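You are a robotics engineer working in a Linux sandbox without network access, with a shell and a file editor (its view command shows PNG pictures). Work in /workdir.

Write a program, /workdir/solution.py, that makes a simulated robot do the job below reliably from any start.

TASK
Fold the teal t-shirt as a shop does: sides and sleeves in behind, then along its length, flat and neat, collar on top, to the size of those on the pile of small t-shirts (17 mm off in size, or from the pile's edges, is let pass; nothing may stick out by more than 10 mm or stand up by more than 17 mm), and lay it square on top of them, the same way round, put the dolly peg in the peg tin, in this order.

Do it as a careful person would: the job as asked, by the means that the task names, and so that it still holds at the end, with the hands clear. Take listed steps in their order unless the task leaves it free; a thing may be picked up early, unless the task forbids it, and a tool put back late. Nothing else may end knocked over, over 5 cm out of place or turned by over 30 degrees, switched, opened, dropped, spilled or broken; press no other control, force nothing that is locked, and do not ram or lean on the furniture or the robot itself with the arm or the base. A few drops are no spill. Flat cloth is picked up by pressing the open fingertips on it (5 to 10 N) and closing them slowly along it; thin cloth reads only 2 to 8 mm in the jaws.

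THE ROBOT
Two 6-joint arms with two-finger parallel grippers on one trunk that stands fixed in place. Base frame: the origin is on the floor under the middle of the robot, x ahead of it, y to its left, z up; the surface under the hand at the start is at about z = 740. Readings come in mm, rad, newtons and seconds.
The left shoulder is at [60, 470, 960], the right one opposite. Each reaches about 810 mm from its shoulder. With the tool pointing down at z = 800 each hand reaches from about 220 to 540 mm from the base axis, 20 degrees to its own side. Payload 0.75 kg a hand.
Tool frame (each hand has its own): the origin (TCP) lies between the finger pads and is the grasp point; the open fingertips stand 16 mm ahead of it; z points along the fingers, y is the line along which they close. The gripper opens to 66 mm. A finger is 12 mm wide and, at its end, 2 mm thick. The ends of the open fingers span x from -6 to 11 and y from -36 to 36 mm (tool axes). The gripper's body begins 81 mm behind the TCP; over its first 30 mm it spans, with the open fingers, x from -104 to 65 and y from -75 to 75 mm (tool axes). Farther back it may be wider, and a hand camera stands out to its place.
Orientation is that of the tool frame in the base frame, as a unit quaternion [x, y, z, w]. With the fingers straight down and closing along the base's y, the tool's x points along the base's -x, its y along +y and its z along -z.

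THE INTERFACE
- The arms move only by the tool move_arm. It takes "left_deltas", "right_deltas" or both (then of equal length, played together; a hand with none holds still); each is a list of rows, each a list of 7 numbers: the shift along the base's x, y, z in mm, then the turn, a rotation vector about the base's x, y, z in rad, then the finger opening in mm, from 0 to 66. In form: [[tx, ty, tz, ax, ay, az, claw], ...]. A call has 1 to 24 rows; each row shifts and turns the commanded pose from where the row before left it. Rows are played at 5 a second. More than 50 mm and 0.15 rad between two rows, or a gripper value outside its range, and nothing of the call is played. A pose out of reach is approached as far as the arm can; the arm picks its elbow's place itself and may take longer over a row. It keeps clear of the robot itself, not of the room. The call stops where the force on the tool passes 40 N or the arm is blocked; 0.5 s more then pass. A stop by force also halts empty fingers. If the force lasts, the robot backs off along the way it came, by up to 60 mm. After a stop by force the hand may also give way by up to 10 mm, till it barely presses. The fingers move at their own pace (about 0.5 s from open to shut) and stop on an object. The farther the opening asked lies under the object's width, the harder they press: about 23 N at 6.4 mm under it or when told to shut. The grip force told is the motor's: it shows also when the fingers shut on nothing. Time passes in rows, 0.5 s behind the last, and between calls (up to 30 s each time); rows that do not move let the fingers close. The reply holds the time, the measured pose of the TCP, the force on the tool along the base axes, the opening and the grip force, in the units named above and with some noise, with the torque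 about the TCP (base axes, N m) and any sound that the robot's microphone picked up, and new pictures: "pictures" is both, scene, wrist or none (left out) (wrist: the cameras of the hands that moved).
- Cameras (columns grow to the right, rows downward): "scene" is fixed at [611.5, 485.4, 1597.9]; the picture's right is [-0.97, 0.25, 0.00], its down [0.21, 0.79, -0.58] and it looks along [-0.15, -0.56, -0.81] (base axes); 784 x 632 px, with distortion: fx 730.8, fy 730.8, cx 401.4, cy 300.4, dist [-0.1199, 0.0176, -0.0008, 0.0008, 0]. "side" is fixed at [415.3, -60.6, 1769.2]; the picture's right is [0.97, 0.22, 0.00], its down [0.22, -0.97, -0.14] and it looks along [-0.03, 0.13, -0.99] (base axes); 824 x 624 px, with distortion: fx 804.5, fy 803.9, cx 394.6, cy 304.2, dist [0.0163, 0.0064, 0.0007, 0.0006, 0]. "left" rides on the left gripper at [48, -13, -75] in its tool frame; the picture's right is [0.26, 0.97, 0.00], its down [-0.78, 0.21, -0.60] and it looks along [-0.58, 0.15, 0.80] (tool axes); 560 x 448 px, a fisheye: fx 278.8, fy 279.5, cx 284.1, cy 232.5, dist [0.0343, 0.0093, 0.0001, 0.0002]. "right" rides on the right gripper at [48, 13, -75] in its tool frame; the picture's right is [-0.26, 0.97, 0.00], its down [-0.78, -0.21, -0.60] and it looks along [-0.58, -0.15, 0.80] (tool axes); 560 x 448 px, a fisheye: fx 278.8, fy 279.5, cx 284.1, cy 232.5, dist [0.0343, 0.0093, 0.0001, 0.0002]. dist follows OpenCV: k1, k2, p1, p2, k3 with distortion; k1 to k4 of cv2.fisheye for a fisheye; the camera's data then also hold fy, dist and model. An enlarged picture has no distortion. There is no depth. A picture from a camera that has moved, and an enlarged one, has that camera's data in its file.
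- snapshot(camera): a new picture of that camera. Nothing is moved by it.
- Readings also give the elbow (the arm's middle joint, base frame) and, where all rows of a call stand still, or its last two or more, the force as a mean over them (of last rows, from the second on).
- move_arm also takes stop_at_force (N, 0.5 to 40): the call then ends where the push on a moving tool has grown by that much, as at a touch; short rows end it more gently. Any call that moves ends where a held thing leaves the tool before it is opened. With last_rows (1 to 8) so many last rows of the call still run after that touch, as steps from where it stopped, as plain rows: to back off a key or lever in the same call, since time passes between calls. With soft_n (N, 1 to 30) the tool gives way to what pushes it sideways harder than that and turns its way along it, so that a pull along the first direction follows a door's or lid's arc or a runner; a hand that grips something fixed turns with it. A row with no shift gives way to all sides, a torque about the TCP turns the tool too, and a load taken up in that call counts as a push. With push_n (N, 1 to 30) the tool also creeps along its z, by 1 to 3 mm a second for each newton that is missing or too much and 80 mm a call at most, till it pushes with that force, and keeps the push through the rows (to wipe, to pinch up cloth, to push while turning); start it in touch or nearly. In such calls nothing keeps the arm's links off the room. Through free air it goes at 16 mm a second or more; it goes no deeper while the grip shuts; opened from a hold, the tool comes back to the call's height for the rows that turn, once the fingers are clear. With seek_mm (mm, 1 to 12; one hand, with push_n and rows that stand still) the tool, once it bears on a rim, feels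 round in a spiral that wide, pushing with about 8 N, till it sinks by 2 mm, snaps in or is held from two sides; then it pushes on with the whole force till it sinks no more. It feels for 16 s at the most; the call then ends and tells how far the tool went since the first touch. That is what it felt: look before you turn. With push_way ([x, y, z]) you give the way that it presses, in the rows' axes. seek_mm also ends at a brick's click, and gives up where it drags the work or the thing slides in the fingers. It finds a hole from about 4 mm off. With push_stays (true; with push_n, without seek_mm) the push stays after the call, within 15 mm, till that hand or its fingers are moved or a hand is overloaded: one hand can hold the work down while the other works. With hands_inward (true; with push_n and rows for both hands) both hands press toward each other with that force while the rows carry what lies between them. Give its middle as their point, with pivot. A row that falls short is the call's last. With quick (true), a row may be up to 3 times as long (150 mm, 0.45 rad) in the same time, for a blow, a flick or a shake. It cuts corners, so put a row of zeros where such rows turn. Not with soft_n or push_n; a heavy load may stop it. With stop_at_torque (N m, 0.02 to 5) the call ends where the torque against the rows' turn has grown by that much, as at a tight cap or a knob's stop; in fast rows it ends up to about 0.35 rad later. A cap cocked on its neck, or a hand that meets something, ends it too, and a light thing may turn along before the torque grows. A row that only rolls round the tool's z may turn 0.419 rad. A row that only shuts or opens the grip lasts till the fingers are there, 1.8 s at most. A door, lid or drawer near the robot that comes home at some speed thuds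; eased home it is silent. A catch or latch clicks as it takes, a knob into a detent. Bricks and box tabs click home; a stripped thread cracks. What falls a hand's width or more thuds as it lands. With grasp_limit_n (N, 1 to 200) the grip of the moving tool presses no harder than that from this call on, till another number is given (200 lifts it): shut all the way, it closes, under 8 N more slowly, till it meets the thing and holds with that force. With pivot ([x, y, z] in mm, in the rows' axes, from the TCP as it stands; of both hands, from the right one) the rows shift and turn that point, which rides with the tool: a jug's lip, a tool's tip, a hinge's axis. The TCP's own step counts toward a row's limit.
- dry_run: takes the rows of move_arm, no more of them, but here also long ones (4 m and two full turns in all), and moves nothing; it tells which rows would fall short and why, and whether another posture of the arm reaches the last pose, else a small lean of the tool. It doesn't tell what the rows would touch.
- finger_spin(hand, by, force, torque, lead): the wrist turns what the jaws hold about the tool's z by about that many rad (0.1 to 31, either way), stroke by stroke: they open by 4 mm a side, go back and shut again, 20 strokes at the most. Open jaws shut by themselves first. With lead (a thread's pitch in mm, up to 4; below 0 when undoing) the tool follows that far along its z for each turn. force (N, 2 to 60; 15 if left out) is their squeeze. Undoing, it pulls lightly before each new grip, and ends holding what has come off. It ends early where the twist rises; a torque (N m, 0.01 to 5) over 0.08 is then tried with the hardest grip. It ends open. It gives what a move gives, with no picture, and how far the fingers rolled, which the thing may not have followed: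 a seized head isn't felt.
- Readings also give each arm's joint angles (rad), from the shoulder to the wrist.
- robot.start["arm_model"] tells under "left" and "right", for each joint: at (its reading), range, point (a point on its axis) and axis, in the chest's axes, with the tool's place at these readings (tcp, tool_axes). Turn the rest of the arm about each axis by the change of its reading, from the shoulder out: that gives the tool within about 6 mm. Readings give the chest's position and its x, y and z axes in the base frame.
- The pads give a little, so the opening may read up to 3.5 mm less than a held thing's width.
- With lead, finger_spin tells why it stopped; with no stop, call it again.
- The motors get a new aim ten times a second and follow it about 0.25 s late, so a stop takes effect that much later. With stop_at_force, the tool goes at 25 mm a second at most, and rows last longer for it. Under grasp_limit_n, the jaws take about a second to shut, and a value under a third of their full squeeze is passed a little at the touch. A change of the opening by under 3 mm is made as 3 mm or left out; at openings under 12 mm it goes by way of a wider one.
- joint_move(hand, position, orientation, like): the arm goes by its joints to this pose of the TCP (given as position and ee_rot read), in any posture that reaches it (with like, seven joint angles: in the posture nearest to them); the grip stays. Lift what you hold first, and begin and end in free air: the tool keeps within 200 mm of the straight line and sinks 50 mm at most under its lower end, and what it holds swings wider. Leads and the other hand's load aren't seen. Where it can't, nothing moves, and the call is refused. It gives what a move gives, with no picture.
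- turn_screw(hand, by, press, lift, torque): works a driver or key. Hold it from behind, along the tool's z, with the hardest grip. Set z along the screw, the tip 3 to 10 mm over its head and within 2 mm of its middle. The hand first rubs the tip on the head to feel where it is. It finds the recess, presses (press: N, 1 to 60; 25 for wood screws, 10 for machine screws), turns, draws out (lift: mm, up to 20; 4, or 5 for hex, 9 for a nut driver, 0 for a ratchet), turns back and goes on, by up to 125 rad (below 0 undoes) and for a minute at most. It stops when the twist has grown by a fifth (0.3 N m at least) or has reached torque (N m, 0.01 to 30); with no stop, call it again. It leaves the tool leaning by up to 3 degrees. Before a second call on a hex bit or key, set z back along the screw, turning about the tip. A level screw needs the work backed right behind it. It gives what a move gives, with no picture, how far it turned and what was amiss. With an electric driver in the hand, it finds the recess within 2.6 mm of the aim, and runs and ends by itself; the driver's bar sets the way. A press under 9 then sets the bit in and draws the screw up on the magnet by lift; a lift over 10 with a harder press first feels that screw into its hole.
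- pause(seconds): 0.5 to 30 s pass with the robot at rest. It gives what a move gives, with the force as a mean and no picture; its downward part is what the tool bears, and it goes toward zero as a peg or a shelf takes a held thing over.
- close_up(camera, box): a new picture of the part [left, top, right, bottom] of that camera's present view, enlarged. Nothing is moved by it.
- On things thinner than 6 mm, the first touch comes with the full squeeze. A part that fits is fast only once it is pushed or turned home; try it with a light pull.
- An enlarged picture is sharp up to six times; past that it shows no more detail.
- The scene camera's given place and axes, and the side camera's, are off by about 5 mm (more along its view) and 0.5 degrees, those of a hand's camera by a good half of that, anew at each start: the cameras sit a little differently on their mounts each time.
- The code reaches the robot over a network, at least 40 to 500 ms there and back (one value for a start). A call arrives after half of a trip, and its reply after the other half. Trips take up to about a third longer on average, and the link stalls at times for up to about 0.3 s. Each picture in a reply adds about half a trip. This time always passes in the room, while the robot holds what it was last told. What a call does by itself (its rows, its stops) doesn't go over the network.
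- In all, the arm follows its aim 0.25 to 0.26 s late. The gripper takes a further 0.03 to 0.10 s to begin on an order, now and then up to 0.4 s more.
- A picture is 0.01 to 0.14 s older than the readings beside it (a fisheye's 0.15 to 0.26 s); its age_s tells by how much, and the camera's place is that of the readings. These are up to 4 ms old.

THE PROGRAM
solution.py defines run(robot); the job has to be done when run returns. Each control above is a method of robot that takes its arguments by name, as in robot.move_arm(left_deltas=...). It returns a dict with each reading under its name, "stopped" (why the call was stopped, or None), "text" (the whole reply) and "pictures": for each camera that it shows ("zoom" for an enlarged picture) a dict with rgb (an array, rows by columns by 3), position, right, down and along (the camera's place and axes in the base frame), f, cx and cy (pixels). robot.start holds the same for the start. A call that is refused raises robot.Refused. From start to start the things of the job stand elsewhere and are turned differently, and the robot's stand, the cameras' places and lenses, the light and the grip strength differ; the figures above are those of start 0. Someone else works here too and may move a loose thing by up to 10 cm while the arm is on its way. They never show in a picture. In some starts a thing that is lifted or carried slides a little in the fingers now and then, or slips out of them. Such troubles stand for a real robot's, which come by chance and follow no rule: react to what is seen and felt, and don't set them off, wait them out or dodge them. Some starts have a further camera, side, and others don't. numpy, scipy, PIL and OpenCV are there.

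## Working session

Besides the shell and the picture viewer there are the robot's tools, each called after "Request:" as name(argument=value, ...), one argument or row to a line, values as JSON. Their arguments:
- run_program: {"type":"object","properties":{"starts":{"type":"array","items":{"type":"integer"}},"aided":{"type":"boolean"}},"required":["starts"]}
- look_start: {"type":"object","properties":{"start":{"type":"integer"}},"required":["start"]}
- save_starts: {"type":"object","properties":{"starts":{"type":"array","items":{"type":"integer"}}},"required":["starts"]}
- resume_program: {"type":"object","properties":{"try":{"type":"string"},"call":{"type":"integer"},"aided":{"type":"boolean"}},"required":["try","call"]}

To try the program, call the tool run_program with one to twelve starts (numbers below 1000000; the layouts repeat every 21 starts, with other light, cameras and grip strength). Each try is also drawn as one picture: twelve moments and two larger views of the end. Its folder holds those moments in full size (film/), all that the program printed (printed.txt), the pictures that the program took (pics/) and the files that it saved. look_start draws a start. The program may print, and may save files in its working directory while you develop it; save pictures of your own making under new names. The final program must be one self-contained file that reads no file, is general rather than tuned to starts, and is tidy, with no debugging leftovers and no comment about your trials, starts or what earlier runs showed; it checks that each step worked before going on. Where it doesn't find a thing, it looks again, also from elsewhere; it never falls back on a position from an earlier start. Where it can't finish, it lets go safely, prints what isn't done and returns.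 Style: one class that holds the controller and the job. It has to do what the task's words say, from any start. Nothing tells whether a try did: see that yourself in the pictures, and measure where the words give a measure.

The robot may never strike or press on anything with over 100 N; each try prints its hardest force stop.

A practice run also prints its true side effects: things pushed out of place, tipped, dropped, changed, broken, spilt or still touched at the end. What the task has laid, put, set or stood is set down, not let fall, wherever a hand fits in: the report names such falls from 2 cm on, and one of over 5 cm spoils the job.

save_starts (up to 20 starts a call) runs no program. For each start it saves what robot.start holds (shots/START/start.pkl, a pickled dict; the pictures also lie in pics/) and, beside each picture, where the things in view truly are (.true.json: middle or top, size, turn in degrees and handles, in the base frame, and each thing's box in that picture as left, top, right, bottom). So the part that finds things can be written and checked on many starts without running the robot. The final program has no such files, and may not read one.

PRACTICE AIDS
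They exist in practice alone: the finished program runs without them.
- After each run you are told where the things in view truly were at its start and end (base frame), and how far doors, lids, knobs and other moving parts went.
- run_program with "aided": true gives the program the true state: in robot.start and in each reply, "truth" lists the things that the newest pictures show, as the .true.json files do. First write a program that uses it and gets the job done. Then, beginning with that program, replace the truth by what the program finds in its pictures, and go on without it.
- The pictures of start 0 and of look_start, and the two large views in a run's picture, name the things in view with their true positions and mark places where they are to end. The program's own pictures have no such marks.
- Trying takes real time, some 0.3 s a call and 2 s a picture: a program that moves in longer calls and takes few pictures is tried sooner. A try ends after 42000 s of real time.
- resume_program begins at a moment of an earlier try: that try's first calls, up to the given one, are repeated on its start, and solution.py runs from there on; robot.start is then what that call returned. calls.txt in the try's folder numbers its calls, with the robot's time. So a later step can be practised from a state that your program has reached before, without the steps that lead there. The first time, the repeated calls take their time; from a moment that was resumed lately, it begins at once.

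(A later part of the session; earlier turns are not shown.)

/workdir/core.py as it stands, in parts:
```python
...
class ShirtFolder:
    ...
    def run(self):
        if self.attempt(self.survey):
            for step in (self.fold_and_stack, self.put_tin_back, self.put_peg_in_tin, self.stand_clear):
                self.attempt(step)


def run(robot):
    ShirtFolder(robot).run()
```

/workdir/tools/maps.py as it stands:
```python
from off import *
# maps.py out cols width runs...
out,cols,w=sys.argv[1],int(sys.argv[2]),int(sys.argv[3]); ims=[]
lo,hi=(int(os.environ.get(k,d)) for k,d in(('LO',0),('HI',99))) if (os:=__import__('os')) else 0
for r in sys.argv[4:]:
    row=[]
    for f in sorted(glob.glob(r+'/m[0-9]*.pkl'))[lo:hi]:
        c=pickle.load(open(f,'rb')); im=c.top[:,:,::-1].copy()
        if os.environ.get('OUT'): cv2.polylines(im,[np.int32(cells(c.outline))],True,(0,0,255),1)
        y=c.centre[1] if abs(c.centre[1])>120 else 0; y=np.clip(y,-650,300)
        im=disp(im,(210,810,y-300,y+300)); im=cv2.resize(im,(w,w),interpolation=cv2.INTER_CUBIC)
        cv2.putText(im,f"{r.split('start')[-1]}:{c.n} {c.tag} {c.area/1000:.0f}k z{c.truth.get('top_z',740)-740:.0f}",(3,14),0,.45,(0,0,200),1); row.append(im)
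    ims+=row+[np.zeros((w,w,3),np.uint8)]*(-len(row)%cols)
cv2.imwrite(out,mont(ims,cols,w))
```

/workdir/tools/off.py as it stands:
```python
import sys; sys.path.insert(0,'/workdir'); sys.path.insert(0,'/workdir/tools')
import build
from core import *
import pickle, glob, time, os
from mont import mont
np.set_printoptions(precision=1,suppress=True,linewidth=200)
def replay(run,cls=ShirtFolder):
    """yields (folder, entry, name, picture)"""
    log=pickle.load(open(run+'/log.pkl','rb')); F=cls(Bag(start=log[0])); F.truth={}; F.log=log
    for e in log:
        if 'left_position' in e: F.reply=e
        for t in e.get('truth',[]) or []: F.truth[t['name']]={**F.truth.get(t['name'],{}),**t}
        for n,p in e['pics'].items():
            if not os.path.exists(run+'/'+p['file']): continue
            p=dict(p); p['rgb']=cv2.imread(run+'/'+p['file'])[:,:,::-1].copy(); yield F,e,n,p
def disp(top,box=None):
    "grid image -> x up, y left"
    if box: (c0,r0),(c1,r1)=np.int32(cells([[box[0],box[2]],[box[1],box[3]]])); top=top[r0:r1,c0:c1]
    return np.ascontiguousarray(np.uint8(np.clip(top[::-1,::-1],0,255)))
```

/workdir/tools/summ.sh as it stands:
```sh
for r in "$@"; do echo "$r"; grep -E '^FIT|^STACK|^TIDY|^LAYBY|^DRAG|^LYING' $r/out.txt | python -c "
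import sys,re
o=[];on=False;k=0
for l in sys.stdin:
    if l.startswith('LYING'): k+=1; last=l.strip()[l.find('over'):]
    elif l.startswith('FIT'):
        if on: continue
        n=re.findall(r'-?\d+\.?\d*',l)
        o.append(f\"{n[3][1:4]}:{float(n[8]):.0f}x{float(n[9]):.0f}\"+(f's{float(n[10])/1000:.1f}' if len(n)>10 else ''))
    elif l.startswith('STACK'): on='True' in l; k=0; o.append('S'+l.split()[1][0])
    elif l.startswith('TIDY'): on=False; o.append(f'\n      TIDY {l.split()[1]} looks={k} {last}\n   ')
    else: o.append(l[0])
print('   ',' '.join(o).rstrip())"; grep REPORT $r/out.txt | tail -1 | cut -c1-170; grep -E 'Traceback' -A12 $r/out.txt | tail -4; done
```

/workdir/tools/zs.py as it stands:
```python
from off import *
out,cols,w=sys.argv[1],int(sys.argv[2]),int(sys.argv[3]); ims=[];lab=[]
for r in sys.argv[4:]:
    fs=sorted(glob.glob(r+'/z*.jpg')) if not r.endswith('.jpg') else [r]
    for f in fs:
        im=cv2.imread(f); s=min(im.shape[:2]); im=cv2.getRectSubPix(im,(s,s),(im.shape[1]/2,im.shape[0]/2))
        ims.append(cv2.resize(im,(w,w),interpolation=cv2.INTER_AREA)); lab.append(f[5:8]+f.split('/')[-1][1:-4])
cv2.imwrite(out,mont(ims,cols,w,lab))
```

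```bash
cd /workdir; rm -f a.png; python tools/zs.py a.png 4 450 $(for r in runs/045_*; do ls $r/z*_on*.jpg | tail -1; done); for r in runs/045_*; do echo $r $(grep TIPS $r/out.txt | tail -1); done
```

```text
runs/045_start144 TIPS [[89, 27, 8], [75, -6, 11], [67, 49, 1], [33, 42, 14]]
runs/045_start145 TIPS [[77, 22, 3], [70, -35, 5], [29, 33, 1], [-26, 55, 9]]
runs/045_start146 TIPS [[74, 33, 6], [72, -32, 6], [38, 53, 1], [11, -9, 11]]
runs/045_start147 TIPS [[79, 29, 12], [60, -26, 10], [41, 39, 1], [28, 54, 22]]
runs/045_start148 TIPS [[51, 86, 2], [62, 8, 9], [40, 66, 1], [8, -49, 24]]
runs/045_start149 TIPS [[95, 35, 10], [43, 5, 6], [-19, 52, 4], [8, 17, 16]]
runs/045_start150 TIPS [[78, 29, 5], [68, -32, 7], [41, 43, 2], [29, 27, 18]]
runs/045_start153 TIPS [[92, 25, 3], [57, -40, 8], [23, 28, 3], [12, 36, 19]]
runs/045_start156 TIPS [[79, 37, 6], [52, -18, 6], [46, 61, 1], [20, 9, 18]]
runs/045_start157 TIPS [[73, 68, 9], [55, 10, 6], [65, 70, 1], [-8, 1, 14]]
runs/045_start160 TIPS [[38, 51, 10], [48, -71, 18], [24, 5, 3], [64, 84, 23]]
runs/045_start163 TIPS [[82, 64, 3], [77, -49, 2], [35, 51, 1], [21, -48, 16]]
```

View /workdir/a.png

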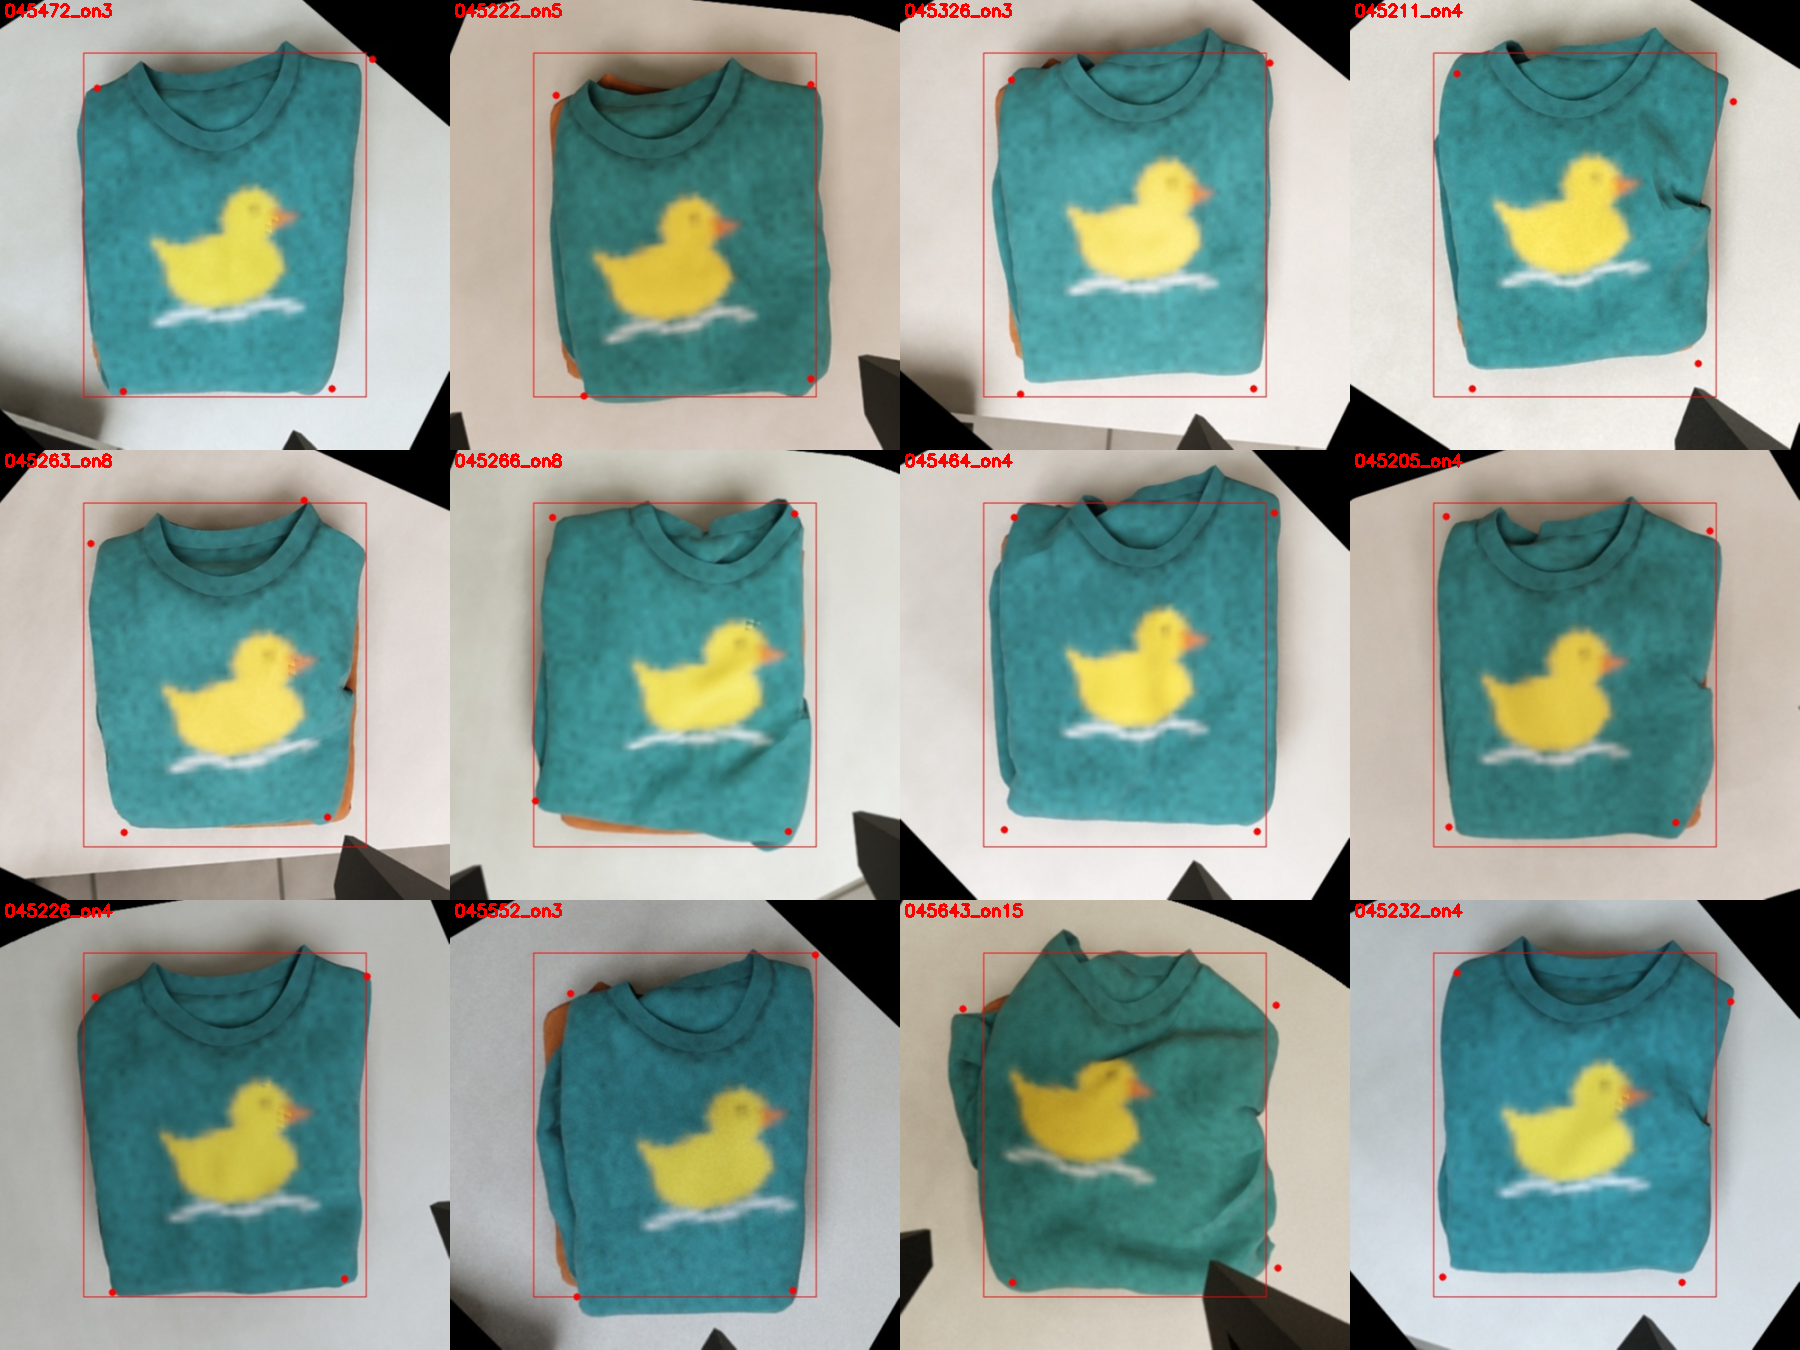

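```bash
cd /workdir; rm -f a.png; python - <<'E'
import glob,subprocess,re
fs=[]
for k in (145,146,147,149,150,157,156,163):
    z=sorted(glob.glob(f'runs/045_start{k}/z*.jpg'))
    i=max(j for j,f in enumerate(z) if 'folded' in f)
    on=[f for f in z[i:] if '_on' in f]
    fs+=[z[i],on[0],on[-1]]
subprocess.run(['python','tools/zs.py','a.png','6','330']+fs)
E
```

```text
(no output)
```

View /workdir/a.png

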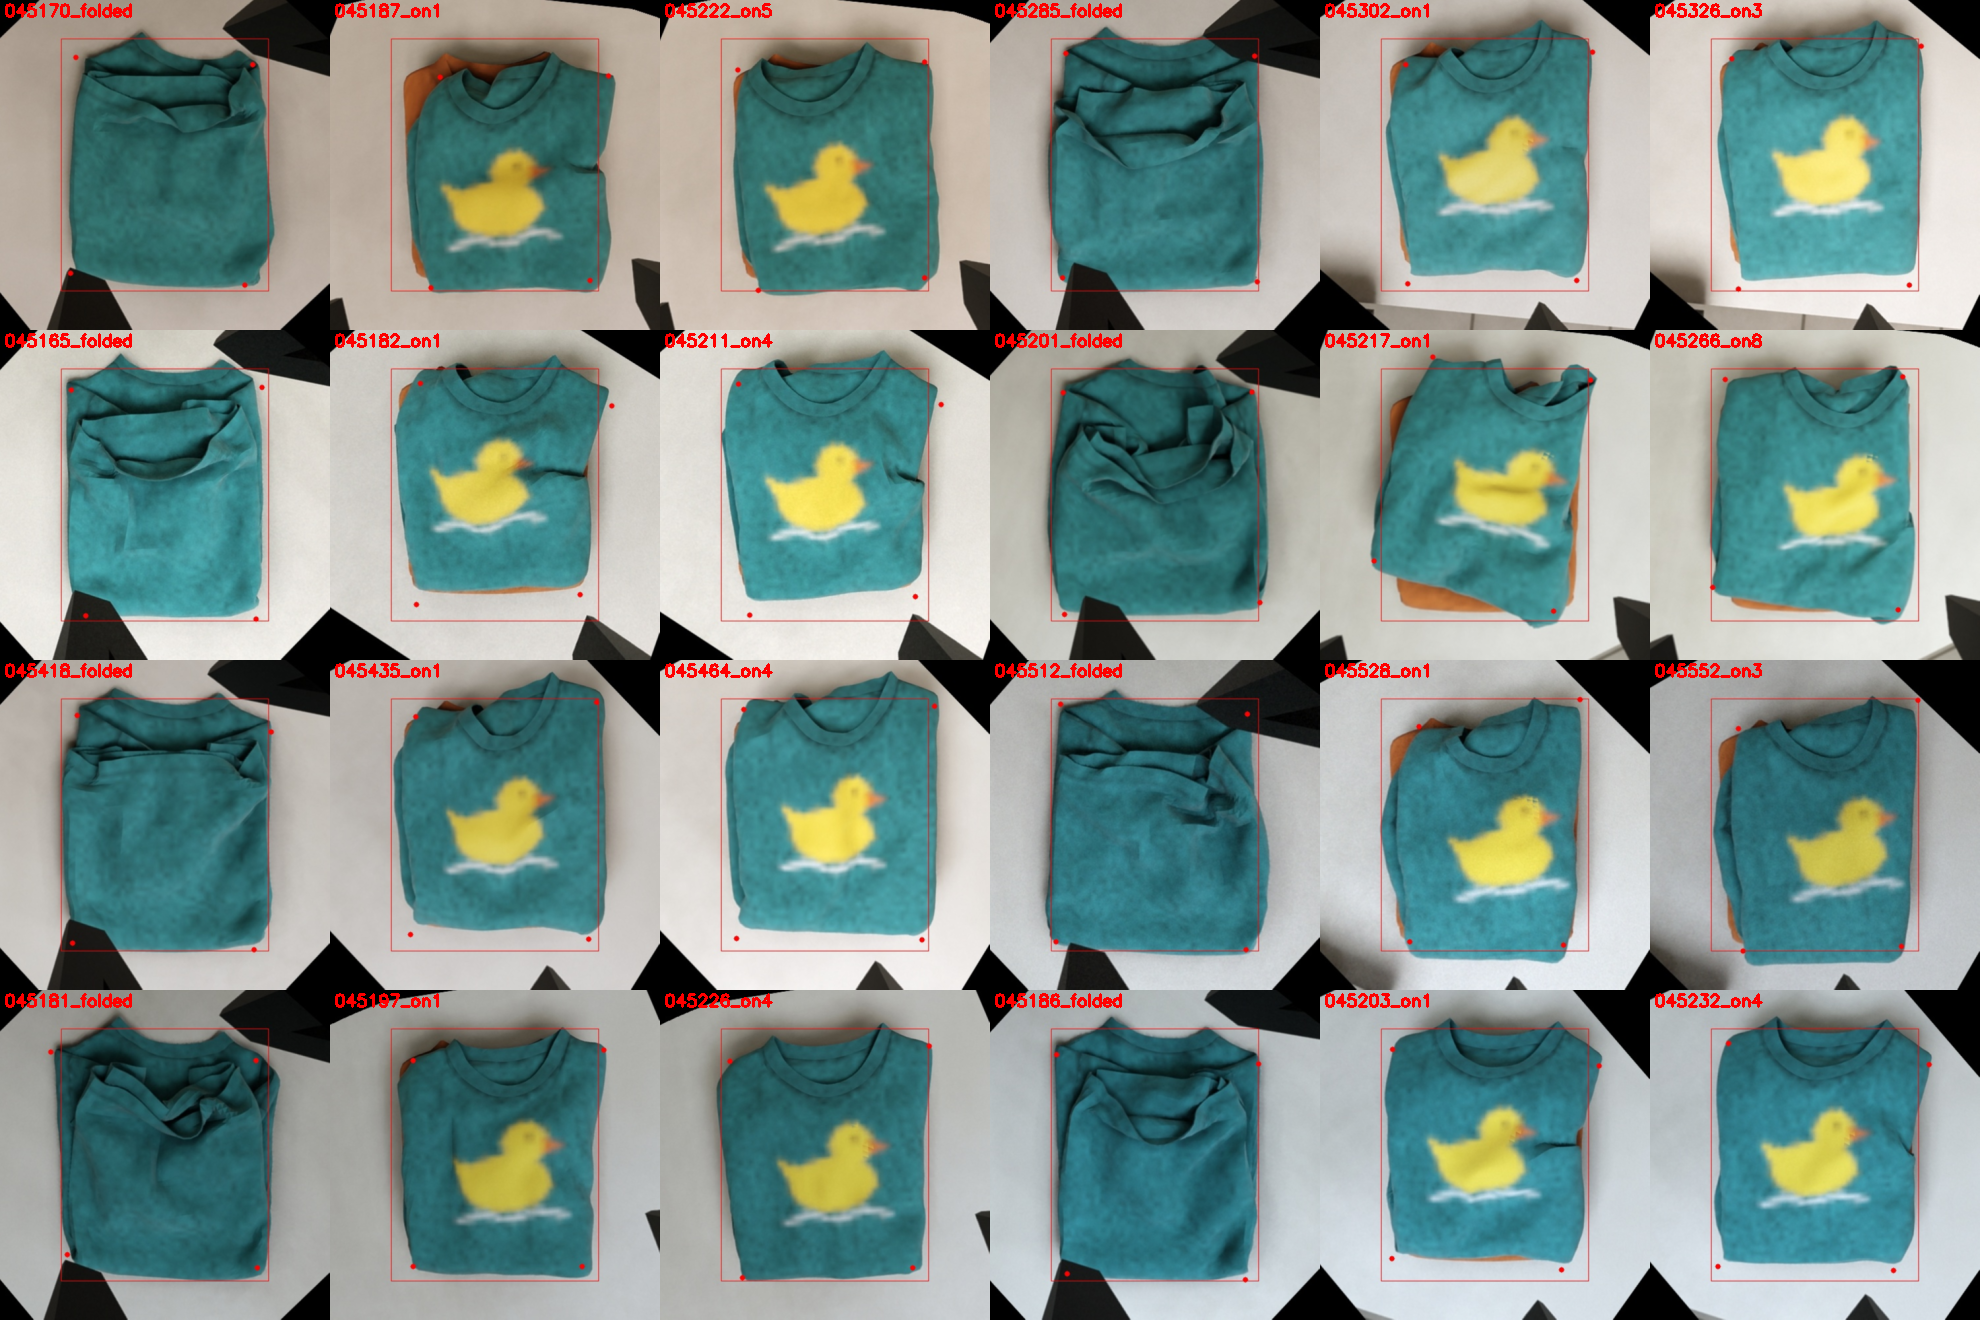

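```bash
cd /workdir; rm -f a.png b.png; bash tools/summ.sh runs/045_start160; python tools/maps.py a.png 6 320 runs/045_start160; python tools/zs.py b.png 7 270 $(ls runs/045_start160/z*.jpg | grep -E 'folded|hang|swept|on1\.|on2\.'); ls runs | grep -E 'start(13|34|55|76|97|118|139|160)$'
```

```text
runs/045_start160
    .22:242x187s0.0 D .21:245x199s0.0 L .65:387x318s0.0 L .92:425x396s4.3 .87:427x373 .78:428x182 .90:227x183 .90:227x184 .91:228x182 .89:223x193 SF .26:248x217s0.0 L .28:214x279s0.0 L .45:350x306s0.0 L .84:404x466s5.5 L .83:398x467s5.7 L .82:399x454s5.0 L .80:391x449s4.8 L .84:381x455s5.4 L .78:361x448s5.4 L .87:412x366s2.4 L .88:419x352s1.9 L .89:423x373s2.4 .89:426x323 .86:417x185 .93:232x187 .92:237x188 ST 
      TIDY False looks=15 over [-0.9 15.6 15.  14.6] size [236.8 227.4] 0.846
    .19:200x212s0.0 L .44:373x305s0.0 L .69:336x395s2.3
REPORT on15 com [-8.  6.] neck [117.  -0.] [[-95, -102], [79, -101], [77, 107], [-105, 75]] z 12.0 33.0 slab [736.0, -249.0] -47.0
006_start13
012_start13
014_start13
040_start118
042_start139
045_start160
```

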